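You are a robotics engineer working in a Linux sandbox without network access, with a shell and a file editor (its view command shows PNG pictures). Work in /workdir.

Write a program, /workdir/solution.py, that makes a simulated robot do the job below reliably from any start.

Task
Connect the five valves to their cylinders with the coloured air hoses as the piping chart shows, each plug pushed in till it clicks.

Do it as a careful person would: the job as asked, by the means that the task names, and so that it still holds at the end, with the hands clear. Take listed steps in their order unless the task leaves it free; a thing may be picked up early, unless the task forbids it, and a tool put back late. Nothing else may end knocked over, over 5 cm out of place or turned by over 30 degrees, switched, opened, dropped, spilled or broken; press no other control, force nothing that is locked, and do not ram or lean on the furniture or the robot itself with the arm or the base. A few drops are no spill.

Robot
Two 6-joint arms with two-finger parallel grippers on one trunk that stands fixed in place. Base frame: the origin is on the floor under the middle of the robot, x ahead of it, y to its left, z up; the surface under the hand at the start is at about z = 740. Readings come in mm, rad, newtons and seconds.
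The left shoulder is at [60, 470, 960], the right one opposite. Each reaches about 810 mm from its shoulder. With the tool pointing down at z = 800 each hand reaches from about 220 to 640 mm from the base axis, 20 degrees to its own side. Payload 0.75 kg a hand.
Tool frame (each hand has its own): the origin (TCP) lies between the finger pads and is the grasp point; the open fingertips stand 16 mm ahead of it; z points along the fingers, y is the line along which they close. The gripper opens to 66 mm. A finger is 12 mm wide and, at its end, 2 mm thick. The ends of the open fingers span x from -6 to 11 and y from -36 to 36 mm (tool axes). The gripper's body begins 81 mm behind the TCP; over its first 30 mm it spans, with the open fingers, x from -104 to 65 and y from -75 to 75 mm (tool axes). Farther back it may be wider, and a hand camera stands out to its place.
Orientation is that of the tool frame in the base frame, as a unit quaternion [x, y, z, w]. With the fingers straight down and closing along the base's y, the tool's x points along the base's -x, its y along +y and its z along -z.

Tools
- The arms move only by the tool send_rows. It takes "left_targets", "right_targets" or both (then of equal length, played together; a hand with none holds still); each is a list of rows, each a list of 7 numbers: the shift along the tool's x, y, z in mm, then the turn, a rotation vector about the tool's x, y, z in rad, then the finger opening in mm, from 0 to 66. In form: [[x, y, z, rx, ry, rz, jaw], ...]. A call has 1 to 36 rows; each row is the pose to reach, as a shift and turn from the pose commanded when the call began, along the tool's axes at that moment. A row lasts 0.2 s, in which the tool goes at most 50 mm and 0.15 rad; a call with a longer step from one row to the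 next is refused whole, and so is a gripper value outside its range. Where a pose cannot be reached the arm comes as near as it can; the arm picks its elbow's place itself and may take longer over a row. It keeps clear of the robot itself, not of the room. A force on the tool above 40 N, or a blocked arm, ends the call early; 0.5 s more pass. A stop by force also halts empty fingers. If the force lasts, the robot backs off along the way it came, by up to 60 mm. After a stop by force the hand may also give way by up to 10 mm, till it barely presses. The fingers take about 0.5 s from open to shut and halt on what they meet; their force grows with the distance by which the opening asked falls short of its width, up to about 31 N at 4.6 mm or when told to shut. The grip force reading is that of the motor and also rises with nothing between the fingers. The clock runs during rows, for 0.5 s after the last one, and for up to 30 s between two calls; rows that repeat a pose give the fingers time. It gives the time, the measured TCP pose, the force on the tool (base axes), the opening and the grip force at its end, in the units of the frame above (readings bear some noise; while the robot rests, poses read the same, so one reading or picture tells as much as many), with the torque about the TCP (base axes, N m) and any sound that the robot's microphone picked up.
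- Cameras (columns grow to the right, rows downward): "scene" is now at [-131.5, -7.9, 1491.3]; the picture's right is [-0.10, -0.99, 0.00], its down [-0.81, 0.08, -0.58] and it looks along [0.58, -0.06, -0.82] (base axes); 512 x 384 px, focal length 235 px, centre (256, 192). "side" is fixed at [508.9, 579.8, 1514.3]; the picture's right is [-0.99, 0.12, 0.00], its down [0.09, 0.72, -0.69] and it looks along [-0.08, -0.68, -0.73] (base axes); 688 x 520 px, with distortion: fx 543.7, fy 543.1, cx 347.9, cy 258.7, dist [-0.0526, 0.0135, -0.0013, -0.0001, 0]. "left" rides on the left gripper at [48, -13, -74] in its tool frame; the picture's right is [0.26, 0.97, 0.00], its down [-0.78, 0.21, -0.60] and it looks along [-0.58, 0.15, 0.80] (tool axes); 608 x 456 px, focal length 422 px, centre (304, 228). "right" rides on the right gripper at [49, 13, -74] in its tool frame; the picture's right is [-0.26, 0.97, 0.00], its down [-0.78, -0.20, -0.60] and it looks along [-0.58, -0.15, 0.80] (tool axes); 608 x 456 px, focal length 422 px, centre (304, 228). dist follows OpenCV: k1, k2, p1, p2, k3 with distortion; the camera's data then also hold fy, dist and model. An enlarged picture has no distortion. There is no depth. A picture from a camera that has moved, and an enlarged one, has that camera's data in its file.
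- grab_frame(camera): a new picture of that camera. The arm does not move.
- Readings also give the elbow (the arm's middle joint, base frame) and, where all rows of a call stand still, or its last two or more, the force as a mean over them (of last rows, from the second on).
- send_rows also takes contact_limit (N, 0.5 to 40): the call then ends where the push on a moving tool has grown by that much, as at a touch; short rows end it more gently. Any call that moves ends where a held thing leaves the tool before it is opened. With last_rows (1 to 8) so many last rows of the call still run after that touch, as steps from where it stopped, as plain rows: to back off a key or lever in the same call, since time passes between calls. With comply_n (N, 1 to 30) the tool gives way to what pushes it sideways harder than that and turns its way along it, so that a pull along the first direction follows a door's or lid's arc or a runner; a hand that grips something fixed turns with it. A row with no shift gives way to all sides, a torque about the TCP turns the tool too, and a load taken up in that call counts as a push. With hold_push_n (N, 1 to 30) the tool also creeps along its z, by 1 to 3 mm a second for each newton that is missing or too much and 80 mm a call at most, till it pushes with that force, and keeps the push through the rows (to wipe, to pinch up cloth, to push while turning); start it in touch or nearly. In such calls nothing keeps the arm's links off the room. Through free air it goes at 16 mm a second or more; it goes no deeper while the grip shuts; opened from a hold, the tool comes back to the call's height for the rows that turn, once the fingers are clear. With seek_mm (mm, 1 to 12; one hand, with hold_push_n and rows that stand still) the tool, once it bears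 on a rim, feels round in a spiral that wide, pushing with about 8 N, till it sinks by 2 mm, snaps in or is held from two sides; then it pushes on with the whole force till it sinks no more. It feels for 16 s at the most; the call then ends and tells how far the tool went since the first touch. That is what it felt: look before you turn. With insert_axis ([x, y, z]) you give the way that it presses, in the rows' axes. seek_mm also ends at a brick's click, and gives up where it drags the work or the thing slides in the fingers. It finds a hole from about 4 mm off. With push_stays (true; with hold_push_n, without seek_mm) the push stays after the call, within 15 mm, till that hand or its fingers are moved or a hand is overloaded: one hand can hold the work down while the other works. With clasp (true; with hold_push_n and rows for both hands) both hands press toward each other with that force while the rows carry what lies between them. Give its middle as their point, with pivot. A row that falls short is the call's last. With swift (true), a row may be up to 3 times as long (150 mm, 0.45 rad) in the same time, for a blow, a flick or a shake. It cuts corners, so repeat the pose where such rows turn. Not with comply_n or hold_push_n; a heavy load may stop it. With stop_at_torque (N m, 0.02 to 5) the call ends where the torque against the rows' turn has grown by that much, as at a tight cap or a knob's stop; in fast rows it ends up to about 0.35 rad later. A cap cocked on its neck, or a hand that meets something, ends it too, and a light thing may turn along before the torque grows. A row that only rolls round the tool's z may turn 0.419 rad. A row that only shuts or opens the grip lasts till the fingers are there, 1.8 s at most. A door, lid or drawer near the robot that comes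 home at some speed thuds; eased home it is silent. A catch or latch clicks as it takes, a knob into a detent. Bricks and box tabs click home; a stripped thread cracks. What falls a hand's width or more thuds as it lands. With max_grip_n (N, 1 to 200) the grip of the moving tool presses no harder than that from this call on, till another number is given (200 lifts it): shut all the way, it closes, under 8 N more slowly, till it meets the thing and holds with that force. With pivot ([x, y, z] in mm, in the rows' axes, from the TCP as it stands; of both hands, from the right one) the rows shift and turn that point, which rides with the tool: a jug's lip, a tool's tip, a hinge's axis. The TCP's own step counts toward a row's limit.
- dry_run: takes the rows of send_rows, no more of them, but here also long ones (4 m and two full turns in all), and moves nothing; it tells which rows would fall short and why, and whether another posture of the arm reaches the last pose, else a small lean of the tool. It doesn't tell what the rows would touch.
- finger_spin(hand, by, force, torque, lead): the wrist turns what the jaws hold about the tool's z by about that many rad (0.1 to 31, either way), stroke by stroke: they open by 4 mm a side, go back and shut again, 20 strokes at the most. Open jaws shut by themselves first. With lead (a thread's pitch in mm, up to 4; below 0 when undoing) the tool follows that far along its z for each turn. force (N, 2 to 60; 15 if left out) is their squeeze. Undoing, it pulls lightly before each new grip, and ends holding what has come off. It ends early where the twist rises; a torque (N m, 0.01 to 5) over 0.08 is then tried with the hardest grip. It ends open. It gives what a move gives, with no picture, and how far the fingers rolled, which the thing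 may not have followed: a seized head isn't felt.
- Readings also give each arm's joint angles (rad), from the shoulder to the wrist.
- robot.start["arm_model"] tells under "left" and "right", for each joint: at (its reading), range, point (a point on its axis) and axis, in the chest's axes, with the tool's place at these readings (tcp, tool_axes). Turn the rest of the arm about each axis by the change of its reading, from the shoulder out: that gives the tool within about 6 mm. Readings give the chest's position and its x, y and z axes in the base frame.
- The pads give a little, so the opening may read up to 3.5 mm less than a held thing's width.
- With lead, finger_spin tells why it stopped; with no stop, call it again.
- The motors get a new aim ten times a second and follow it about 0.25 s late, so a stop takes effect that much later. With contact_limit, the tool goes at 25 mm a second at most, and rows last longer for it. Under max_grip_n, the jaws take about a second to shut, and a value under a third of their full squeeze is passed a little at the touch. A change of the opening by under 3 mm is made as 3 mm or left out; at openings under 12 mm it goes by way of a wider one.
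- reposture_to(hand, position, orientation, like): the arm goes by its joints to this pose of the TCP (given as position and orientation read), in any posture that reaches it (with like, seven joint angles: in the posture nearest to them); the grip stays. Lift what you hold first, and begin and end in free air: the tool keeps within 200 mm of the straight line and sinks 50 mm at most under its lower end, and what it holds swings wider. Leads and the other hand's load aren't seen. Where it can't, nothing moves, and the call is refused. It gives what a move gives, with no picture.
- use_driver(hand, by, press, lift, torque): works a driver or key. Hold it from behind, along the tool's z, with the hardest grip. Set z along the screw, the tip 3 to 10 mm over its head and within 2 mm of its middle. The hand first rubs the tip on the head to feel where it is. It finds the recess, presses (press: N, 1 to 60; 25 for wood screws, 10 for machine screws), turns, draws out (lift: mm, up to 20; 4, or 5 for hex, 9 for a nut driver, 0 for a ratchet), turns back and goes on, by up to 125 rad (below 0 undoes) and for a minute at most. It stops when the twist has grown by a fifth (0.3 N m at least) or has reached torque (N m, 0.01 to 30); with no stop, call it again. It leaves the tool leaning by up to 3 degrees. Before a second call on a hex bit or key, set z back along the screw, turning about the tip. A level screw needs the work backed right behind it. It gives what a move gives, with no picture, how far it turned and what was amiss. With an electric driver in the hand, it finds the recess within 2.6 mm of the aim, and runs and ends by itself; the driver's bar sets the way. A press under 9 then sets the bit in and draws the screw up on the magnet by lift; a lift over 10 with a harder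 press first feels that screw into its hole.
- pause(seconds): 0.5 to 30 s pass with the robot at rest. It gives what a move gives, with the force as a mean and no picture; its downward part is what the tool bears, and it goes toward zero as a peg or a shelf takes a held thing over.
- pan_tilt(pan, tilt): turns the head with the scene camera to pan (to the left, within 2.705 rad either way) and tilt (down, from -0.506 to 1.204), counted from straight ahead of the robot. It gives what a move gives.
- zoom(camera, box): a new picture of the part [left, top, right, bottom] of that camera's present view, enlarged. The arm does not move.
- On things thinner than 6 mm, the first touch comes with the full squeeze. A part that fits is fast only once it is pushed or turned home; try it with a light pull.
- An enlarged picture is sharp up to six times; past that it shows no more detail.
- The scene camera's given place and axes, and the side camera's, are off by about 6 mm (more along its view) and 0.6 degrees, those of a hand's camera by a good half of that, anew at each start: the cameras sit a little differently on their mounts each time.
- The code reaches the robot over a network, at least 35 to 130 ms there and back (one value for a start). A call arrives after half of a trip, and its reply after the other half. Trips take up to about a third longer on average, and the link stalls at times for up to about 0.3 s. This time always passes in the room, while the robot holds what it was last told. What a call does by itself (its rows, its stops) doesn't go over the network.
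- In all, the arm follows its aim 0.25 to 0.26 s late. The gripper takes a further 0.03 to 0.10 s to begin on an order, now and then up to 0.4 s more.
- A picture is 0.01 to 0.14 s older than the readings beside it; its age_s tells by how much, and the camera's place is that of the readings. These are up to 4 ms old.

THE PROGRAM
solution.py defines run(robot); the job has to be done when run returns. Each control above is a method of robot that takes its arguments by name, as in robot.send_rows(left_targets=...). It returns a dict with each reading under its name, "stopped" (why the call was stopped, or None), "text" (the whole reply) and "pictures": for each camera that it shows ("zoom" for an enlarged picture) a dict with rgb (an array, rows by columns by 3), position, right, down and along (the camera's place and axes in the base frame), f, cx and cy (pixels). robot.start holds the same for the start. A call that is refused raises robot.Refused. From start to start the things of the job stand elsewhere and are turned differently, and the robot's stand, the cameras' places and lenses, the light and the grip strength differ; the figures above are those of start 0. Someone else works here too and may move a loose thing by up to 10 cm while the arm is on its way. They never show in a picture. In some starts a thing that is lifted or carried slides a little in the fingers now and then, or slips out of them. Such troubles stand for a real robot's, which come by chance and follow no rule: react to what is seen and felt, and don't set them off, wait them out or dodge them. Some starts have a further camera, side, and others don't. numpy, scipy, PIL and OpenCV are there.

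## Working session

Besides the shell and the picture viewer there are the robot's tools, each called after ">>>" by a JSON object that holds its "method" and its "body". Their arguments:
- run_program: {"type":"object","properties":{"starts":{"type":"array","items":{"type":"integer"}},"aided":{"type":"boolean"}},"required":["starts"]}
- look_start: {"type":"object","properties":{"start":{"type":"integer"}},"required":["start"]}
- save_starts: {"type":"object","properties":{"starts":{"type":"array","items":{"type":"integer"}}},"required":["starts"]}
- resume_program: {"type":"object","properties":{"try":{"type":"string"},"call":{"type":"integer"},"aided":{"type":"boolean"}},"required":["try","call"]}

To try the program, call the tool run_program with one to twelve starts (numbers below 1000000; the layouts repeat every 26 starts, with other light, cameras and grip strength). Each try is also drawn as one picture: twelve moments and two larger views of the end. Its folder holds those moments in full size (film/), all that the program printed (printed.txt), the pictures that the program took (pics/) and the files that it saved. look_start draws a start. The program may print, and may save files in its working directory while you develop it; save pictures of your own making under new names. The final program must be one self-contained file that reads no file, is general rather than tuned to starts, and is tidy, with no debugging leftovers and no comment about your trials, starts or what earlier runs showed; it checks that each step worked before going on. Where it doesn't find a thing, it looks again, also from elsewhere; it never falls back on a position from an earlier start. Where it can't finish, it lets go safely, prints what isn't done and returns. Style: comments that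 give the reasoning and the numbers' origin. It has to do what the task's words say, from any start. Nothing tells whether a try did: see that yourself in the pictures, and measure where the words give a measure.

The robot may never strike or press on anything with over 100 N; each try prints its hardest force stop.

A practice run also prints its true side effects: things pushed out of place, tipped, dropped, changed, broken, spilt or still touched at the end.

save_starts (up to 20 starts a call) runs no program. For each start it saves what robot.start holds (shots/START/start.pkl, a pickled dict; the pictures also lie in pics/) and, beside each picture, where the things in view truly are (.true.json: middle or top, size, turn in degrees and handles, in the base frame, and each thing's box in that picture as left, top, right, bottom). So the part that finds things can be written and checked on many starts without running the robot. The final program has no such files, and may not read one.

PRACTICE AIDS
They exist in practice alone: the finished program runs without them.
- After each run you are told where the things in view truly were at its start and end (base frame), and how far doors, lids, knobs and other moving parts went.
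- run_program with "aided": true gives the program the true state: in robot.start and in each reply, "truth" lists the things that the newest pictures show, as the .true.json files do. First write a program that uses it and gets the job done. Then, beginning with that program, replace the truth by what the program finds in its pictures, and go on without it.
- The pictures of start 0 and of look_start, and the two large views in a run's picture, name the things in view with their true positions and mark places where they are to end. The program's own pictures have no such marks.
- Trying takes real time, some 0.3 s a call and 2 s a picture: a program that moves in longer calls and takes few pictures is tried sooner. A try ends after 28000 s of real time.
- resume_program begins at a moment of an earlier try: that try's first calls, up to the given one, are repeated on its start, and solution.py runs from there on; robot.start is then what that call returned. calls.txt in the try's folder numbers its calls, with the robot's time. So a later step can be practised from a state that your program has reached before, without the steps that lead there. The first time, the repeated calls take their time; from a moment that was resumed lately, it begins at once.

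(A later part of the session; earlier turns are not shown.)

```bash
cd /workdir && cat src/p1_geometry.py src/p2_vision.py
```

```text
import collections
import contextlib
import itertools

import cv2
import numpy as np
from scipy.optimize import least_squares
from scipy.sparse.csgraph import dijkstra
from scipy.spatial import KDTree
from scipy.spatial.transform import Rotation

X, Y, Z = np.eye(3)
DEG = np.pi / 180


# ---------------------------------------------------------------- geometry

def unit(v):
    v = np.asarray(v, float)
    return v / (np.linalg.norm(v) + 1e-12)


def wrap(angle):
    return (angle + np.pi) % (2 * np.pi) - np.pi


def spin(axis, angle):
    """Rotation matrix about a unit axis."""
    x, y, z = axis
    c, s = np.cos(angle), np.sin(angle)
    k = 1 - c
    return np.array([[c + x * x * k, x * y * k - z * s, x * z * k + y * s],
                     [x * y * k + z * s, c + y * y * k, y * z * k - x * s],
                     [x * z * k - y * s, y * z * k + x * s, c + z * z * k]])


def nearest_rotation(M):
    u, _, v = np.linalg.svd(M)
    return u @ v


def angle_about(axis, u, v):
    """The turn about an axis that takes u toward v."""
    x, y, z = axis
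    across = np.array([y * u[2] - z * u[1], z * u[0] - x * u[2], x * u[1] - y * u[0]])
    return np.arctan2(across @ v, u @ v - (axis @ u) * (axis @ v))


def frame(R=np.eye(3), p=(0, 0, 0)):
    T = np.eye(4)
    T[:3, :3], T[:3, 3] = R, p
    return T


def inverse(T):
    return frame(T[:3, :3].T, -T[:3, :3].T @ T[:3, 3])


def apply(T, points):
    return np.asarray(points, float) @ T[:3, :3].T + T[:3, 3]


def nudge(x):
    """The frame for six numbers: a shift and a rotation vector."""
    return frame(spin(unit(x[3:6]), np.linalg.norm(x[3:6])), x[:3])


def numbers(T):
    """The reverse of nudge."""
    return np.r_[T[:3, 3], Rotation.from_matrix(T[:3, :3]).as_rotvec()]


def shifted(T, by):
    return frame(T[:3, :3], T[:3, 3] + by)


def between(A, B, share):
    """The pose part of the way from A to B: straight, and turning evenly."""
    return A @ nudge(share * numbers(inverse(A) @ B))


def heading(T):
    return np.arctan2(T[1, 0], T[0, 0])


def spread(shift, turn):
    """Covariance of a nudge from standard deviations in mm and degrees."""
    return np.diag(np.r_[np.broadcast_to(shift, 3), np.broadcast_to(turn, 3) * DEG] ** 2)


class Arm:
    """Kinematics of one arm as its motors see it, in the base frame."""

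    JOINTS = [0, 1, 3, 4, 5, 6]  # the readings hold a seventh angle that never moves

    def __init__(self, start, side):
        model = start['arm_model'][side]
        chest = frame(np.array(start['chest axes'], float).T, start['chest position'])
        pick = lambda name: np.array(model[name], float)[self.JOINTS]
        self.at, self.range = pick('at'), pick('range')
        self.points = apply(chest, pick('point'))
        self.axes = np.array([unit(chest[:3, :3] @ a) for a in pick('axis')])
        self.tool = chest @ frame(nearest_rotation(np.array(model['tool_axes']).T), model['tcp'])
        self.wrist = apply(inverse(self.tool), self.points[4])

    def chain(self, q):
        """The tool's pose, and a point and the direction of each joint's axis."""
        R, t, points, axes = np.eye(3), np.zeros(3), [], []
        for axis, point, angle in zip(self.axes, self.points, q - self.at):
            points.append(R @ point + t)
            axes.append(R @ axis)
            turn = spin(axis, angle)
            t, R = t + R @ (point - turn @ point), R @ turn
        return frame(R, t) @ self.tool, np.array(points), np.array(axes)

    def pose(self, q):
        return self.chain(q)[0]

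    def jacobian(self, q, at):
        """Shift of a point on the tool (rows 0-2) and turn (rows 3-5) per radian of each joint."""
        _, points, axes = self.chain(q)
        return np.vstack([np.cross(axes, at - points).T, axes.T])

    def load(self, q):
        """Gravity's torque on each joint in N m, for rough masses at elbow, wrist and gripper."""
        T, points, axes = self.chain(q)
        weights = ((2, points[2], 7.), (3, points[4], 7.), (6, apply(T, [-10, 0, -120]), 8.))
        torque = np.zeros(6)
        for carriers, place, newtons in weights:
            torque[:carriers] += (np.cross(place - points, -newtons * Z) * axes).sum(1)[:carriers]
        return torque / 1000

    def angles(self, T):
        """Joint angles for a tool pose, elbow up and wrist bent down; None beyond the arm's length."""
        a, at = self.axes, self.at
        shoulder, elbow, wrist = self.points[[1, 2, 4]]
        goal = apply(T, self.wrist) - shoulder
        upper, fore = elbow - shoulder, wrist - elbow
        bend = (goal @ goal - upper @ upper - fore @ fore) / (2 * np.sqrt((upper @ upper) * (fore @ fore)))
        if abs(bend) > 1:
            return None
        d = np.zeros(6)
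        d[0] = angle_about(a[0], wrist - shoulder, goal)
        bent = angle_about(a[2], upper, fore)
        d[2] = np.sign(bent) * np.arccos(bend) - bent
        R0, R2 = spin(a[0], d[0]), spin(a[2], d[2])
        d[1] = angle_about(a[1], upper + R2 @ fore, R0.T @ goal)
        rest = (R0 @ spin(a[1], d[1]) @ R2).T @ T[:3, :3] @ self.tool[:3, :3].T
        along = rest @ a[5]
        tip, tipped = np.arccos(np.clip(a[3] @ along, -1, 1)), angle_about(a[4], a[3], a[5])
        d[4] = max(wrap(at[4] + k * tip - tipped) for k in (1, -1)) - at[4]
        R4 = spin(a[4], d[4])
        d[3] = angle_about(a[3], R4 @ a[5], along)
        d[5] = angle_about(a[5], a[4], (spin(a[3], d[3]) @ R4).T @ rest @ a[4])
        return wrap(at + d)

    def room(self, q):
        """Radians to the nearest joint limit, or to the straight wrist at which the arm sticks."""
        if q is None:
            return -1.
        return min((q - self.range[:, 0]).min(), (self.range[:, 1] - q).min(), q[4] - .2)


# ---------------------------------------------------------------- fitting edge models to pictures

# Weights of red, green and blue that rise across an edge; ANY takes a change of any kind.
BRIGHT = np.ones(3) / 3
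BRASS = np.array([.5, .5, -1])
PAPER = np.array([2.3, .3, -1.6])  # warm white on bluish grey
GREENISH = np.array([-1., 2, -1])
ANY = np.zeros(3)


def sample(image, uv):
    """Values at pixel coordinates in which the first pixel spans 0 to 1."""
    grid = (np.asarray(uv, np.float32) - .5).reshape(-1, uv.shape[-2] if uv.ndim > 2 else 1, 2)
    values = cv2.remap(image, grid[..., 0], grid[..., 1], cv2.INTER_LINEAR, borderMode=cv2.BORDER_REPLICATE)
    return values.reshape(uv.shape[:-1] + image.shape[2:])


class View:
    """A picture with its lens, and a mask of what the robot's own parts hide."""

    def __init__(self, picture):
        self.rgb = cv2.GaussianBlur(np.asarray(picture['rgb'], np.float32)[..., :3], (0, 0), .7)
        self.f = float(picture['f'])
        self.centre = np.array([picture['cx'], picture['cy']], float)
        self.size = np.array(self.rgb.shape[1::-1])
        axes = np.array([picture['right'], picture['down'], picture['along']], float).T
        self.pose = frame(nearest_rotation(axes), picture['position'])
        self.hidden = np.zeros(self.rgb.shape[:2], np.uint8)

    def pixels(self, points):
        return self.centre + self.f * points[..., :2] / np.maximum(points[..., 2:], 1.)

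    def margin(self, uv):
        return np.minimum(uv, self.size - uv).min(-1)

    def outline(self, points, image, value, grow=0):
        """Paints the convex hull of points (camera frame), grown by some pixels."""
        hull = cv2.convexHull(np.clip(16 * (self.pixels(points) - .5), -1e5, 1e5).astype(np.int32))
        cv2.fillConvexPoly(image, hull, value, shift=4)
        if grow:
            cv2.polylines(image, [hull], True, value, 2 * grow, shift=4)

    def hide(self, points, grow):
        self.outline(points, self.hidden, 255, grow)


class Edges:
    """Points on the edges of a model.

    Each has a tangent, a side toward which the weighted colour rises, the model's accuracy
    there (mm) and the least step that counts (as a share of the brightness).
    """

    def __init__(self):
        self.rows = []

    def add(self, points, tangents, sides, weights, accuracy, least):
        n = len(points)
        self.rows.append(np.c_[points, np.broadcast_to(tangents, (n, 3)), np.broadcast_to(sides, (n, 3)),
                               np.tile([*weights, accuracy, least], (n, 1))])

    def line(self, a, b, side, *rest, pitch=2.5):
        a, b = np.array(a, float), np.array(b, float)
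        n = max(2, int(np.linalg.norm(b - a) / pitch))
        self.add(a + np.outer((np.arange(n) + .5) / n, b - a), unit(b - a), side, *rest)

    def table(self):
        return np.vstack(self.rows)


POINT, TANGENT, SIDE, WEIGHTS = (np.s_[:, i:i + 3] for i in (0, 3, 6, 9))
ACCURACY, LEAST = np.s_[:, 12], np.s_[:, 13]


def project_edges(view, edges, T):
    """The edges in sight, with their pixels, their normals and the pixels per mm."""
    points = apply(T, edges[POINT])
    uv = view.pixels(points)
    tangent, side = (view.pixels(points + .1 * edges[k] @ T[:3, :3].T) - uv for k in (TANGENT, SIDE))
    normal = tangent[:, ::-1] * [1, -1]
    normal *= (np.sign((normal * side).sum(1)) / (np.linalg.norm(normal, axis=1) + 1e-9))[:, None]
    seen = (points[:, 2] > 25) & (view.margin(uv) > 4) & (sample(view.hidden, uv) == 0)
    return edges[seen], uv[seen], normal[seen], view.f / points[seen, 2]


def rise(steps, weights):
    """The weighted size of colour steps."""
    if weights.ndim == 1:
        return steps @ weights if weights.any() else np.sqrt(np.einsum('...i,...i', steps, steps)) / 1.7
    return np.where(weights.any(-1), (steps * weights).sum(-1), np.linalg.norm(steps, axis=-1) / 1.7)


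def find_edges(view, edges, uv, normal, reach):
    """How far along its normal each edge shows in the picture, and whether it shows at all."""
    half = int(np.ceil(2 * reach)) + 6
    t = np.arange(-half, half + 1) * .5
    line = uv[:, None] + t[:, None] * normal[:, None]
    profile = sum(sample(view.rgb, line + k * normal[:, None, ::-1] * [1, -1]) for k in (-1, 0, 1)) / 3
    mean = (profile[:, :-2] + profile[:, 1:-1] + profile[:, 2:]) / 3
    ahead, behind, t = mean[:, 4:], mean[:, :-4], t[3:-3]
    # The peak is taken on the plain step: dividing by the brightness would drag it to the dark side.
    step = rise(ahead - behind, edges[WEIGHTS][:, None])
    strength = (step / ((ahead + behind).mean(-1) / 2 + 10) / edges[LEAST][:, None])[:, 1:-1]
    peak = (step[:, 1:-1] >= step[:, :-2]) & (step[:, 1:-1] > step[:, 2:]) & (strength > 1)
    score = peak * (np.minimum(strength, 4) * np.exp(-(t[1:-1] / (reach + .5)) ** 2) + 1e-4 * strength)
    k, rows = score.argmax(1) + 1, np.arange(len(edges))
    a, b, c = step[rows, k - 1], step[rows, k], step[rows, k + 1]
    return t[k] + .25 * (a - c) / np.minimum(a - 2 * b + c, -1e-6), score.max(1) > 0


class Fit:
    """Lays an edge model on pictures of one camera.

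    `pose(x)` takes the model to the camera's frame, x has the covariance `prior` about zero,
    and `model(eye)` gives the edges as seen from a point. The search narrows through `reaches`
    (pixels). `info` is what the pictures alone tell about x, `share` the part of the edges met.
    """

    def __init__(self, views, model, pose, prior, reaches, x=None):
        self.x = np.zeros(len(prior)) if x is None else np.array(x, float)
        self.info, self.met = 0 * prior, np.zeros(0, bool)
        self.firmness = np.linalg.inv(prior)
        probes = np.diag(np.sqrt(np.diag(prior)) * 1e-3)
        for reach in reaches:
            T = pose(self.x)
            edges, near = model(inverse(T)[:3, 3]), [pose(self.x + e) for e in probes]
            rows = [self.measure(view, edges, T, near, reach) for view in views]
            miss, found, noise, slopes = (np.concatenate(column) for column in zip(*rows))
            if len(miss) < 4:
                self.met = np.zeros(len(miss), bool)
                break
            self.solve(miss, found, noise, slopes / np.diag(probes), reach)
        self.pose = pose(self.x)
        self.cov = np.linalg.inv(self.info + self.firmness)
        self.count = int(self.met.sum())
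        self.share = self.count / max(len(self.met), 1)

    @staticmethod
    def measure(view, edges, T, near, reach):
        edges, uv, normal, scale = project_edges(view, edges, T)
        if not len(edges):
            return np.zeros(0), np.zeros(0, bool), np.zeros(0), np.zeros((0, len(near)))
        miss, found = find_edges(view, edges, uv, normal, reach)
        slopes = [((view.pixels(apply(N, edges[POINT])) - uv) * normal).sum(1) for N in near]
        return miss, found, np.hypot(edges[ACCURACY] * scale, .25), np.array(slopes).T

    def solve(self, miss, found, noise, J, reach):
        """Weighted least squares that trusts far misses less and less."""
        step = np.zeros(len(self.x))
        for slack in reach / np.array([2, 4, 8, 8]):
            doubt = ((J @ step - miss) / np.maximum(1.5 * noise, slack)) ** 2
            # Neighbouring points err together, so four of them count as one.
            weight = found / (1 + doubt) ** 2 / np.maximum(noise, slack / 2) ** 2 / 4
            self.info = J.T @ (weight[:, None] * J)
            step = np.linalg.solve(self.info + self.firmness, J.T @ (weight * miss) - self.firmness @ self.x)
        self.x = self.x + step
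        self.met = found & (abs(J @ step - miss) < 2.5 * noise)


class Matcher:
    """Scores a model's edges at every shift of the picture, up to a reach in pixels."""

    def __init__(self, view, reach, stride=1):
        self.view, self.reach, self.stride, self.maps = view, reach, stride, {}
        smooth = cv2.GaussianBlur(view.rgb, (0, 0), .6 + stride / 2)
        scale = 4 * (view.hidden == 0) / (smooth.mean(-1) + 10)
        self.slopes = [g * np.float32(scale[..., None]) for g in np.gradient(smooth, axis=(1, 0))]
        steps = np.arange(-reach, reach + 1, stride)
        self.shifts = np.stack(np.meshgrid(steps, steps), -1)

    def response(self, weights, least, direction):
        """How well each pixel shows an edge of one kind whose normal points in one of 24 directions."""
        key = weights, least, direction
        if key not in self.maps:
            (du, dv), c, s = self.slopes, float(np.cos(direction * np.pi / 12)), float(np.sin(direction * np.pi / 12))
            along, across = (rise(g, np.float32(weights)) for g in (c * du + s * dv, c * dv - s * du))
            # Strong edges count a little more, which centres the match on them.
            strength = np.maximum(along - 1.5 * abs(across), 0) / float(least)
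            self.maps[key] = np.pad(strength / (strength + 1), self.reach)
        return self.maps[key]

    def scores(self, edges, T):
        edges, uv, normal, _ = project_edges(self.view, edges, T)
        total, span = np.zeros(self.shifts.shape[:2], np.float32), 2 * self.reach + 1
        directions = np.round(np.arctan2(normal[:, 1], normal[:, 0]) * 12 / np.pi).astype(int) % 24
        for (u, v), weights, least, direction in zip(uv.astype(int).tolist(), edges[WEIGHTS].tolist(),
                                                     edges[LEAST].tolist(), directions.tolist()):
            response = self.response(tuple(weights), least, direction if any(weights) else direction % 12)
            total += response[v:v + span:self.stride, u:u + span:self.stride]
        return total / max(len(edges), 20)

    def best(self, edges, T):
        """The best score and its shift."""
        scores = self.scores(edges, T)
        return scores.max(), self.shifts.reshape(-1, 2)[scores.argmax()]
```

```bash
cd /workdir && cat src/p3_models.py src/p4_scene.py
```

```text
# ---------------------------------------------------------------- the things of the job
# All places are in the rack's frame: its origin is the mouth of valve C's port, X goes into the
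# ports, Y to the left and Z up. Sizes (mm) are the parts' own, measured in close-up pictures.

PORTS = ('LANE 1', 'LANE 2', 'VALVE A', 'VALVE B', 'VALVE C', 'VALVE D', 'VALVE E', 'LANE 3', 'LANE 4', 'LIFT')
VALVES = range(2, 7)
PORT_Y = np.array([235., 165, 84, 42, 0, -42, -84, -165, -230, -295])
BENCH = -39.3
BLOCK_X, BLOCK_HALF, BLOCK_FOOT = 4.85, 22.7, -31.85  # the block that bears a cylinder's port
CIRCLE = np.array([[0, np.cos(a), np.sin(a)] for a in np.arange(24) * np.pi / 12])


def rack_edges(eye):
    """Brass rings, labels, blocks and the base plate's edge, as seen from a point."""
    edges, around = Edges(), np.cross(X, CIRCLE)

    def label(x, y, half, low, high, *rest):
        for k, z in ((-1, low), (1, high)):
            edges.line((x, y + k * half, low + 1), (x, y + k * half, high - 1), -k * Y, *rest)
            edges.line((x, y - half + 1, z), (x, y + half - 1, z), -k * Z, *rest)

    for port, y in enumerate(PORT_Y):
        facing = CIRCLE @ unit(eye - y * Y)
        # The brass ring's front rim, its rear rim (often lost in a glint), the grey lip and the bore.
        for x, radius, where, side, weights, accuracy in (
                (0, 8.87, facing < 0, -1, BRASS, .25), (2.64, 9.38, facing > .1, -1, BRASS, .35),
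                (0, 4.32, facing < 2, 1, BRASS, .12), (0, 3.25, facing < 2, 1, BRIGHT, .15)):
            edges.add((x, y, 0) + radius * CIRCLE[where], around[where], side * CIRCLE[where], weights, accuracy, .12)
        if port in VALVES:
            label(7.97, y, 12.07, 22.88, 47.02, PAPER, .15, .1)
            continue
        shorter = 25 * (PORTS[port] == 'LIFT')
        label(BLOCK_X, y, 21.5, 112.7 - shorter, 131.1 - shorter, BRIGHT, .25, .2)
        for k in (-1, 1):
            if k * (eye[1] - y) < BLOCK_HALF - 2:
                corner = np.array([BLOCK_X, y + k * BLOCK_HALF, 0])
                edges.line(corner + (BLOCK_FOOT + 2) * Z, corner + 16 * Z, k * Y, BRIGHT, .4, .1, pitch=4)
        edges.line((BLOCK_X, y - 20, BLOCK_FOOT), (BLOCK_X, y + 20, BLOCK_FOOT), -Z, BRIGHT, .4, .15, pitch=4)
    edges.line((4.17, -335, -39.65), (4.17, 270, -39.65), -Z, GREENISH, .4, .06, pitch=4)
    return edges.table()


# A finger's corners in the tool's axes, y counted outward from its pad: the tip's three corners,
# then the far ends of the edge that leads, of the back edge and of the ridge that faces the camera.
FINGER = np.array([[8.56, -.1, 15.03], [8.11, 1.4, 15.9], [-.32, -.3, 14.1],
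                   [-16.62, 4.05, -25.93], [16.68, 18.02, -24.11], [20, 5.4, -39]])


def finger_corners(gap, side):
    return (FINGER + gap / 2 * Y) * [1, side, 1]


def finger_edges(gap):
    edges = Edges()
    for side in (-1, 1):
        heel, back, toe, leading, trailing, _ = finger_corners(gap, side)
        edges.line(heel, toe, Z, BRIGHT, .2, .25, pitch=1)
        edges.line(toe, leading, -X, BRIGHT, .2, .25, pitch=2)
        edges.line(back, trailing, X + side / 2 * Y, BRIGHT, .2, .25, pitch=2)
    return edges.table()


def finger_hull(gap, side):
    """The finger with its edges drawn on to beyond the picture's border."""
    corners = finger_corners(gap, side)
    tips, ends = corners[[2, 1, 0]], corners[3:]
    return np.vstack([corners, ends + (ends - tips) * [[.9], [.9], [.3]], [[-30, side * 70, -45]]])


# A plug's frame has x toward the tip and its origin in the middle of its 45 mm. From the hose on it has
# a cone, the coloured sleeve by which it is gripped, a steel hexagon and the nipple.
REAR, SHOULDER, GRIP, HEX_REAR, HEX_FRONT, TIP = -22.5, -18.4, -8., 2.2, 9.2, 22.5
REAR_RADIUS, SLEEVE, HEX_RADIUS, NIPPLE = 5., 7.35, 8.5, 3.
LYING = BENCH + 8  # height of a lying plug's axis
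HOSE_LENGTH = 453.  # between the plugs' middles
# Colour weights that rise from bench, steel or finger to the sleeve.
COLOURS = {'red': (1, -.6, -.4), 'blue': (-.5, -.5, 1), 'yellow': (.6, .4, -1), 'green': (-1.2, 1.5, -.3),
           'black': (0, -.7, -.3)}
PLUG_HULL = np.vstack([HEX_RADIUS * CIRCLE + x * X for x in (REAR, HEX_FRONT)])


def seat(port):
    """The frame of a plug that is home: its hexagon meets the port."""
    return frame(p=(-HEX_FRONT, PORT_Y[port], 0))


def plug_edges(eye, colour):
    """Outline of the sleeve, the hexagon and, where it shows, the nipple, as seen from a point."""
    edges, tint, around = Edges(), COLOURS[colour], np.cross(X, CIRCLE)
    aside = np.hypot(eye[1], eye[2]) + 1e-6
    toward = eye * (0, 1, 1) / aside

    def flanks(first, narrow, last, wide, *rest):
        graze = (wide + (wide - narrow) * (eye[0] - last) / (last - first)) / aside
        for k in (-1, 1) if abs(graze) < .9 else ():
            out = graze * toward + k * np.sqrt(1 - graze ** 2) * np.cross(X, toward)
            edges.line(first * X + narrow * out, last * X + wide * out, -out, *rest, pitch=1.3)

    flanks(SHOULDER + 1, SLEEVE, HEX_REAR - 2, SLEEVE, tint, .1, .08)
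    flanks(REAR, REAR_RADIUS, SHOULDER, SLEEVE, tint, .15, .08)
    # The cone's wide rim is the outline where the cone faces the eye, else its narrow one.
    wall = CIRCLE @ eye - SLEEVE
    cone = wall - (SLEEVE - REAR_RADIUS) / (SHOULDER - REAR) * (eye[0] - SHOULDER)
    rim = (wall < 0) & (cone > 0)
    edges.add(SHOULDER * X + SLEEVE * CIRCLE[rim], around[rim], -CIRCLE[rim], tint, .1, .08)
    rim = (cone * (REAR - eye[0]) < 0) & (abs(CIRCLE @ toward) < .7)
    edges.add(REAR * X + REAR_RADIUS * CIRCLE[rim], around[rim], X, tint, .3, .08)
    rim = CIRCLE @ toward > .3 if eye[0] < REAR - aside else []
    edges.add(REAR * X + REAR_RADIUS * CIRCLE[rim], around[rim], X, ANY, .15, .06)
    corners = HEX_RADIUS * CIRCLE[::4]
    faces = CIRCLE[2::4] @ eye - SLEEVE > .1 * np.linalg.norm(eye)
    for i in range(6):
        a, b = corners[i], corners[(i + 1) % 6]
        if faces[i]:
            edges.line(a + HEX_REAR * X, b + HEX_REAR * X, -X, tint, .15, .08, pitch=1.3)
            edges.line(a + HEX_FRONT * X, b + HEX_FRONT * X, -X, ANY, .1, .06, pitch=1.3)
        if faces[i] or faces[i - 1]:
            edges.line(a + HEX_REAR * X, a + HEX_FRONT * X, np.cross(X, a) - a, ANY, .1, .06, pitch=1.6)
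    bare = HEX_FRONT + 1 + max(0, (HEX_FRONT - eye[0]) / aside) * 9
    if bare < TIP - 3:
        flanks(bare, NIPPLE, TIP - 1, NIPPLE, ANY, .2, .1)
    return edges.table()


def likeness(rgb, bench):
    """How much each pixel looks like each hose, 0 to 1, by colour ratios that the bench's green calibrates."""
    r, g, b = np.moveaxis(np.log((rgb + 10) / (np.float32(bench) + 10)), -1, 0)
    u, v = g - r, g - b
    # In (u, v) the bench is at 0, 0; grey -0.26, -0.14; red -1.2, -0.1; blue 0, -0.7;
    # yellow -0.4, 1; green 0.55, 0.3. Black is a grey half as bright as the bench.
    above = lambda value, low, high: np.clip((value - low) / (high - low), 0, 1)
    return {'red': above(u, -.5, -.8) * above(v, .45, .25),
            'blue': above(v, -.28, -.42) * above(u, -.3, -.15),
            'yellow': above(v, .4, .6) * above(abs(u + .4), .35, .22),
            'green': above(u, .15, .3) * above(v, -.05, .05),
            'black': above(g, -.25, -.45) * above(u, -.06, -.14) * above(u, -.5, -.4) * above(abs(v + .12), .22, .15)}


def find_plugs(view, T, like, places, yaws):
    """Lying plugs of one colour as (score, frame), best first, tried with the sleeve at each place and heading.

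    The colour counts for a plug on the sleeve and the hose's stub, and against it beside and ahead;
    a clear plug scores 1.4, the same plug taken back to front about 1.
    """
    uv = view.pixels(apply(T, places))
    places = places[(view.margin(uv) > 6) & (sample(like, uv) > .5)][:4000] if len(places) else places
    if not len(places):
        return []
    axis = np.c_[np.cos(yaws), np.sin(yaws), 0 * yaws]
    ray = places - inverse(T)[:3, 3]
    side = np.cross(axis, (ray / np.linalg.norm(ray, axis=1, keepdims=True))[:, None])
    sine = np.linalg.norm(side, axis=-1, keepdims=True)
    # Seen aslant, the sleeve's round ends cover this much more of its axis.
    side, overhang = side / sine, SLEEVE * np.sqrt(1 - np.minimum(sine, 1) ** 2) / sine

    def mean(alongs, acrosses):
        total = 0
        for along, across in itertools.product(alongs, acrosses):
            uv = view.pixels(apply(T, places[:, None] + along * axis + across * side))
            total = total + np.where(sample(view.hidden, uv) > 0, .5, sample(like, uv))
        return total / len(alongs) / len(acrosses)

    score = (mean((-8, -3, 3, 8), (-5, 0, 5)) - .6 * mean((-8, 0, 8), (-10, 10))
             - .5 * mean((13 + overhang, 17 + overhang), (-4, 0, 4)) - .4 * mean((-17 - overhang,), (-7, 7))
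             + .4 * mean((-17 - overhang, -23 - overhang), (0,)))
    plugs = []
    while score.max() > .5 and len(plugs) < 4:
        i, k = np.unravel_index(score.argmax(), score.shape)
        near = np.linalg.norm(places - places[i], axis=1) < 22
        rows, columns = np.nonzero((score > score[i, k] - .04) & near[:, None] & (axis @ axis[k] > .8))
        way = unit(axis[columns].mean(0))
        plugs.append((score[i, k], frame(spin(Z, np.arctan2(way[1], way[0])), places[rows].mean(0) - GRIP * way)))
        score[near] = 0
    return plugs


def fit_plug(view, colour, T, prior, search=True):
    """Fits a plug near T (plug to camera), after a search through all that the prior allows."""
    pose = lambda x: T @ nudge([*x[:3], 0, *x[4:]]) @ frame(spin(X, x[3]))
    fit = lambda x, reaches: Fit([view], lambda eye: plug_edges(eye, colour), pose, prior, reaches, x)
    if not search:
        return fit(None, [4, 3, 2, 2])
    doubt, firmness = np.sqrt(np.diag(prior)), np.linalg.inv(prior)
    ray, per_pixel = T[:3, :3].T @ unit(T[:3, 3]), T[2, 3] / view.f
    matcher = Matcher(view, int(3 * doubt[:3].max() / per_pixel * .7))
    moves = matcher.shifts @ T[:2, :3] * per_pixel

    def tries(deviation, step):
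        """Steps of a size that shifts the outline by 3 pixels when it is 100 mm from the camera."""
        step *= T[2, 3] / 100
        return np.arange(-round(2 * deviation / step), round(2 * deviation / step) + 1) * step

    starts = []
    for roll in np.arange(-30, 30, 10) * DEG:
        edges, found = plug_edges(inverse(pose([0, 0, 0, roll, 0, 0]))[:3, 3], colour), []
        for depth, pitch, yaw in itertools.product(tries(np.sqrt(ray @ prior[:3, :3] @ ray), 4),
                                                   tries(doubt[4], 3 * DEG), tries(doubt[5], 4 * DEG)):
            x = np.r_[depth * ray, roll, pitch, yaw]
            places = x[:3] + moves
            odd = ((places @ firmness[:3, :3]) * places).sum(-1) + x[3:] @ firmness[3:, 3:] @ x[3:]
            scores = matcher.scores(edges, pose(x)) - .004 * odd
            found.append((scores.max(), *places.reshape(-1, 3)[scores.argmax()], *x[3:]))
        starts.append(max(found))
    fits = [(score, fit(x, [3, 2, 2])) for score, *x in sorted(starts)[-3:]]
    return max(fits, key=lambda f: f[0] + f[1].share / 2)[1]


def find_hose(view, colour, T):
    """The frame on a bare hose that lies near the frame T (to camera), or None.

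    The camera looks along the hose, so only its heading and its place across are sought.
    """
    ground = view.pixels(apply(T, np.mgrid[-50:35:3, -45:46:3, -8:-7].reshape(3, -1).T))
    ground = ground[(view.margin(ground) > 1) & (sample(view.hidden, ground) == 0)]
    if len(ground) < 50:
        return None
    like = likeness(view.rgb, np.median(sample(view.rgb, ground), 0))[colour]
    like = np.where(view.hidden > 0, np.float32(.4), like)
    stretch = np.mgrid[-18:19:3, -2:3:2, -5:-4].reshape(3, -1).T  # 5 mm lower than a plug's axis
    tries = [frame(spin(Z, yaw), (GRIP, across, 0)) for yaw in np.arange(-30, 31, 3) * DEG for across in range(-24, 25)]
    scores = np.array([sample(like, view.pixels(apply(T @ F, stretch))).mean() - abs(F[1, 3]) / 400 for F in tries])
    if scores.max() < .55:
        return None
    F = np.mean([F for F, score in zip(tries, scores) if score > scores.max() - .04], 0)
    return T @ frame(spin(Z, heading(F)), F[:3, 3]) @ frame(p=-GRIP * X)


def box(xs, ys, zs):
    return np.array([xs, ys, zs], float).T


# What the rack fills, as boxes of lowest and highest corner.
RACK_BOXES = np.array([box((4, 80), (-335, 275), (-40, -31)), box((4, 80), (-108, 108), (-31, 60))]
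                      + [box(xs, (y - half, y + half), (-31, top - 25 * (name == 'LIFT')))
                         for port, (name, y) in enumerate(zip(PORTS, PORT_Y)) if port not in VALVES
                         for xs, half, top in (((4, 52), 23, 135), ((18, 38), 10, 165))])


# ---------------------------------------------------------------- the head camera

def top_view(views, to_camera, xs, ys, z):
    """The pictures laid on a level plane, rows along X and columns along Y, and which one shows each place."""
    grid = np.stack(np.meshgrid(xs, ys, [z], indexing='ij'), -1)[:, :, 0]
    points = apply(to_camera, grid)
    pixels = [view.pixels(points) for view in views]
    margins = np.array([view.margin(uv) for view, uv in zip(views, pixels)])
    source = np.where(margins.max(0) > 1, margins.argmax(0), -1)
    image = np.zeros(grid.shape, np.float32)
    for i, (view, uv) in enumerate(zip(views, pixels)):
        image[source == i] = sample(view.rgb, uv)[source == i]
    return image, source


def locate_rack(views, bench_z):
    """The rack's pose in the base frame and the head camera's in the rack's, or None."""
    camera, height = views[0].pose, bench_z - BENCH
    xs, ys = np.arange(330., 760), np.arange(-650., 600)
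    image, _ = top_view(views, inverse(camera), xs, ys, height)
    r, g, b = cv2.split(np.log(image + 10))
    brass = np.clip(np.minimum(r, g) - b - .2, 0, .4)
    # A ring is brass with none above, below or beside it, which a yellow hose cannot mimic.
    spot = cv2.blur(brass, (15, 15))
    around = [np.roll(spot, k, axis) for axis in (0, 1) for k in (-20, 20)]
    spot = np.clip(spot - np.max(around, 0), 0, .12)
    guesses = []
    for yaw in np.arange(-20, 20.1, 1) * DEG:
        votes = sum(np.roll(spot, np.round([y * np.sin(yaw), -y * np.cos(yaw)]).astype(int), (0, 1)) for y in PORT_Y)
        i, j = np.unravel_index(votes.argmax(), votes.shape)
        guesses.append((votes.max(), yaw, xs[i], ys[j]))
    _, yaw, x, y = max(guesses)
    rough = frame(spin(Z, yaw), (x, y, height))
    # The rack stands level on the bench; the camera is off by some 6 mm and 0.6 degrees.
    place = lambda e: rough @ nudge([e[6], e[7], 0, 0, 0, e[8]])
    prior = np.diag(np.array([6, 6, 10, .6 * DEG, .6 * DEG, .6 * DEG, 30, 30, 5 * DEG]) ** 2)
    fit = Fit(views, rack_edges, lambda e: nudge(e[:6]) @ inverse(camera) @ place(e), prior, [6, 4, 3, 2, 2])
    return (place(fit.x), inverse(fit.pose)) if fit.share > .6 else None


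def zoom_tiles(robot, whole, corners):
    """Enlarged pictures, side by side and overlapping, that cover some points of the base frame."""
    uv = whole.pixels(apply(inverse(whole.pose), corners))
    low, high = np.maximum(uv.min(0), 0), np.minimum(uv.max(0), whole.size)
    height = high[1] - low[1]
    width = min(height * 4 / 3, high[0] - low[0])
    count = int(np.ceil((high[0] - low[0] - 20) / (width - 20)))
    boxes = [[left, low[1], left + width, high[1]] for left in np.linspace(low[0], high[0] - width, count)]
    return [zoom(robot, 'scene', b) for b in boxes]


def grab(robot, camera):
    return View(robot.grab_frame(camera=camera)['pictures'][camera])


def zoom(robot, camera, edges):
    return View(robot.zoom(camera=camera, box=[int(round(e)) for e in edges])['pictures']['zoom'])


def sheets(view, column):
    """Boxes round the upper part of the sheets of warm white paper in a picture, those near a column first."""
    r, g, b = cv2.split(np.log(view.rgb + 10))
    bright = np.minimum(g, b) > np.percentile(g, 95) - .45
    warmth = r - b - np.percentile((r - b)[bright], 25)
    found = []
    for rank, mask in enumerate([bright & (warmth > level) for level in (.07, .11, .04)]
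                                + [g > np.percentile(g, 95) - .15]):
        mask = cv2.morphologyEx(np.uint8(mask), cv2.MORPH_OPEN, np.ones((2, 2)))
        for outline in cv2.findContours(mask, cv2.RETR_EXTERNAL, cv2.CHAIN_APPROX_SIMPLE)[0]:
            x, y, w, h = cv2.boundingRect(outline)
            if 60 < min(w, h) and max(w, h) < 220:
                edges = np.clip([x - 5, y - 3, x + w + 5, y + (w + 10) * .75 - 3], 0, np.tile(view.size, 2))
                found.append((abs(x + w / 2 - column) > w, rank, tuple(edges)))
    return [edges for _, _, edges in sorted(found)]


# The shares of red, green and blue that each of the chart's inks takes from the paper.
INKS = {'red': (.2, .75, .72), 'blue': (.77, .6, .15), 'yellow': (.08, .22, .8), 'green': (.8, .4, .62),
        'black': (.82, .8, .78)}


def read_chart(view):
    """The hose colour for each port, or None.

    The chart draws the ten parts as a row of boxes in the order in which they stand on the rack,
    and each hose as a line of its colour that hangs from two boxes. A cut just under the boxes
    therefore meets ten thin strokes; all cuts that do so vote.
    """
    paper = cv2.blur(cv2.dilate(view.rgb, np.ones((41, 41))), (41, 41))
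    ink = 1 - view.rgb / (paper + 1)
    inks = np.array([unit(share) for share in INKS.values()])
    columns, votes = np.arange(view.size[0]), collections.Counter()
    for slope, row in itertools.product(np.arange(-.2, .21, .02), range(0, view.size[1], 3)):
        cut = ink[np.clip(row + slope * (columns - columns.mean()), 0, view.size[1] - 1).astype(int), columns]
        flips = np.flatnonzero(np.diff(np.r_[0, cut.max(1) > .45, 0])).reshape(-1, 2)
        strokes = [cut[a:b].mean(0) for a, b in flips if 1 < b - a < 13 and cut[a:b].max() > .55]
        if len(strokes) == len(PORTS):
            colours = tuple(list(INKS)[(inks @ stroke).argmax()] for stroke in strokes)
            if len({colours[port] for port in VALVES}) == 5 and all(colours.count(c) == 2 for c in INKS):
                votes[colours] += 1
    colours, count = max(votes.items(), key=lambda vote: vote[1], default=(None, 0))
    return colours if count >= max(3, .7 * votes.total()) else None


class Survey:
    """What lies on the bench now, from the head camera's pictures; `camera` is its pose in the rack's frame."""

    XS, YS = np.arange(-400., 60, 2), np.arange(-600., 560, 2)

    def __init__(self, views, camera):
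        self.views, self.T = views, inverse(camera)
        self.image, source = top_view(views, self.T, self.XS, self.YS, LYING)
        self.grid = np.stack(np.meshgrid(self.XS, self.YS, [LYING], indexing='ij'), -1)[:, :, 0]
        self.bench = np.median(self.image[(source >= 0) & (abs(self.grid[..., 0] + 120) < 100)
                                          & (abs(self.grid[..., 1]) < 350)], 0)
        self.map_bench(source >= 0)
        self.lines = {colour: self.trace(colour) for colour in COLOURS}
        self.plugs = {colour: self.find(colour) for colour in COLOURS}
        self.over = {colour: self.covers(colour) for colour in COLOURS}

    def map_bench(self, seen):
        """Tells open bench, with whatever thin things lie on it, from bulky things and the void round it."""
        r, g, b = cv2.split(np.log((self.image + 10) / (self.bench + 10)))
        green = seen & (abs(g - r) < .14) & (abs(g - b) < .14)
        likes = likeness(self.image, self.bench)
        # Hoses and plugs are under 25 mm thick, and side by side they are still not one colour.
        disc = cv2.getStructuringElement(cv2.MORPH_ELLIPSE, (13, 13))
        thick = lambda mask: cv2.morphologyEx(np.uint8(mask), cv2.MORPH_OPEN, disc) > 0
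        self.hoses = {c: (like > .5) & ~thick(like > .5) for c, like in likes.items()}
        bulky = thick(~green & ~np.any(list(self.hoses.values()), 0))
        self.open = ~bulky & (self.grid[..., 0] < 0)
        for c in COLOURS:
            self.hoses[c] &= (cv2.erode(np.uint8(~bulky), np.ones((3, 3))) > 0) & (self.grid[..., 0] < -2)
        rack = (self.grid[..., 0] > -14) & (self.grid[..., 1] > -400) & (self.grid[..., 1] < 340)
        self.foreign = cv2.distanceTransform(np.uint8(~bulky | rack), cv2.DIST_L2, 3) * 2
        self.right_end = self.YS[(green & self.open).sum(0) > 10].min()

    def value(self, image, points):
        """A map's values at points of the rack's frame."""
        uv = np.stack([points[..., 1] - self.YS[0], points[..., 0] - self.XS[0]], -1) / 2 + .5
        return sample(np.float32(image), uv)

    def trace(self, colour):
        """The middle line of what shows of a hose, as points 5 mm apart; it may pass under other hoses."""
        grown = lambda colours, size: cv2.dilate(np.uint8(sum(self.hoses[c] for c in colours)), np.ones((size, size))) > 0
        own = self.hoses[colour] & (self.foreign > 12)
        if colour == 'black':  # the shaded side of any hose looks black
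            own &= ~grown(set(COLOURS) - {colour}, 5)
        _, labels, stats, _ = cv2.connectedComponentsWithStats(np.uint8(own))
        ways = grown(COLOURS, 5)
        points, areas = self.grid[ways], (stats[labels, cv2.CC_STAT_AREA] * own)[ways]
        if not (areas > 40).any():
            return np.zeros((0, 3))
        # The start is the largest piece of the hose; a lone shadow by a foreign thing is not taken for it.
        tree, own, groups = KDTree(points), areas > 8, cv2.connectedComponents(np.uint8(ways))[1][ways]
        sure = own & (self.foreign[ways] > 30)
        end = (areas * (1 + 100 * sure * (groups == np.bincount(groups, sure).argmax()))).argmax()
        graph = tree.sparse_distance_matrix(tree, 3, output_type='coo_matrix').multiply(np.where(own, 1, 12)).tocsr()
        # The place farthest along the hose from any of its points is an end, and from there the other end.
        for _ in range(2):
            cost, before = dijkstra(graph, indices=end, return_predecessors=True)
            gains = np.linalg.norm(points - points[np.maximum(before, 0)], axis=1) * np.where(own, 1, -.4)
            gone = np.zeros(len(points))
            for i in np.argsort(cost)[1:np.isfinite(cost).sum()]:
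                gone[i] = gone[before[i]] + gains[i]
            end = gone.argmax()
        path = [end]
        while before[path[-1]] >= 0:
            path.append(before[path[-1]])
        line = np.array([np.average(points[near], 0, own[near] + .01) for near in tree.query_ball_point(points[path], 9)])
        along = np.r_[0, np.linalg.norm(np.diff(line, axis=0), axis=1).cumsum()]
        return np.array([np.interp(np.arange(0, along[-1] + 1, 5), along, values) for values in line.T]).T

    def covers(self, colour):
        """The hoses that lie on top of this one: where they pass, its colour is missing from its line."""
        line, others = self.lines[colour], set(COLOURS) - {colour}
        line = np.linspace(line[:-1], line[1:], 3, endpoint=False).reshape(-1, 3)
        if len(line):
            shown = ~np.any([self.hoses[c] for c in others], 0) if colour == 'black' else self.hoses[colour]
            line = line[self.value(shown, line) < .3]
        return {c for c in others if (np.linalg.norm(line[:, None] - self.lines[c], axis=2) < 6).any()}

    def find(self, colour):
        """The loose plugs of a colour, best first; one that shows less clearly counts only at an end of its hose."""
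        core = (cv2.blur(np.float32(self.hoses[colour]), (5, 5)) > .7) & (self.foreign > 18) & (self.grid[..., 0] < -18)
        plugs = []
        for view in self.views:
            like = likeness(view.rgb, self.bench)[colour]
            for score, plug in find_plugs(view, self.T, like, self.grid[core], np.arange(0, 360, 6) * DEG):
                margin = view.margin(view.pixels(apply(self.T @ plug, [[-40, 0, 0], [25, 0, 0]]))).min()
                plugs.append((score + min(margin, 0) / 50, plug))
        kept = []
        for score, plug in sorted(plugs, key=lambda found: -found[0]):
            sleeve = apply(plug, GRIP * X)
            line = self.lines[colour]
            at_end = len(line) and np.linalg.norm(line[[0, -1]] - plug[:3, 3], axis=1).min() < 28
            if score > 1.25 - .25 * at_end and all(np.linalg.norm(sleeve - apply(k, GRIP * X)) > 22 for k in kept):
                kept.append(plug)
        return kept

    def shows_plug(self, port, colour):
        """Whether a port holds a sleeve of the colour."""
        points = apply(self.T @ seat(port), np.mgrid[-20:-3:2, -3:4:3, 0:1].reshape(3, -1).T)
        view = max(self.views, key=lambda view: view.margin(view.pixels(points)).min())
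        return likeness(sample(view.rgb, view.pixels(points)), self.bench)[colour].mean() > .25

    def clearance(self, points):
        """The least distance of points from the foreign things on the bench and from the bench's right end.

        Such things are taken to be up to 70 mm high and to fill all that they cover in the picture.
        """
        low = points[points[:, 2] < BENCH + 70]
        eye = inverse(self.T)[:3, 3]
        shadows = eye + (low - eye) * ((LYING - eye[2]) / (low[:, 2:] - eye[2]))
        return min(self.value(self.foreign, shadows).min() if len(low) else 99, points[:, 1].min() - self.right_end)

    def near(self, point, colours):
        """How near these hoses come to a point."""
        return np.linalg.norm(np.vstack([self.lines[c] for c in colours] + [1000 * Z]) - point, axis=1).min()

    def finger_room(self, plug, colours):
        """How near (mm) the middle lines of these hoses come to where the fingers grip a plug.

        Another plug counts as two hoses side by side, and the fingers are narrow along the plug.
        """
        flanks = np.mgrid[-18:19:6, -5:6:10, 0:1].reshape(3, -1).T
        others = [self.lines[c] for c in colours] + [apply(p, flanks) for c in colours for p in self.plugs[c]]
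        others = apply(inverse(plug), np.vstack(others + [1000 * Z])) - GRIP * X
        others[:, 0] = np.maximum(abs(others[:, 0]) - 5, 0) * 2
        return np.linalg.norm(others, axis=1).min()
```

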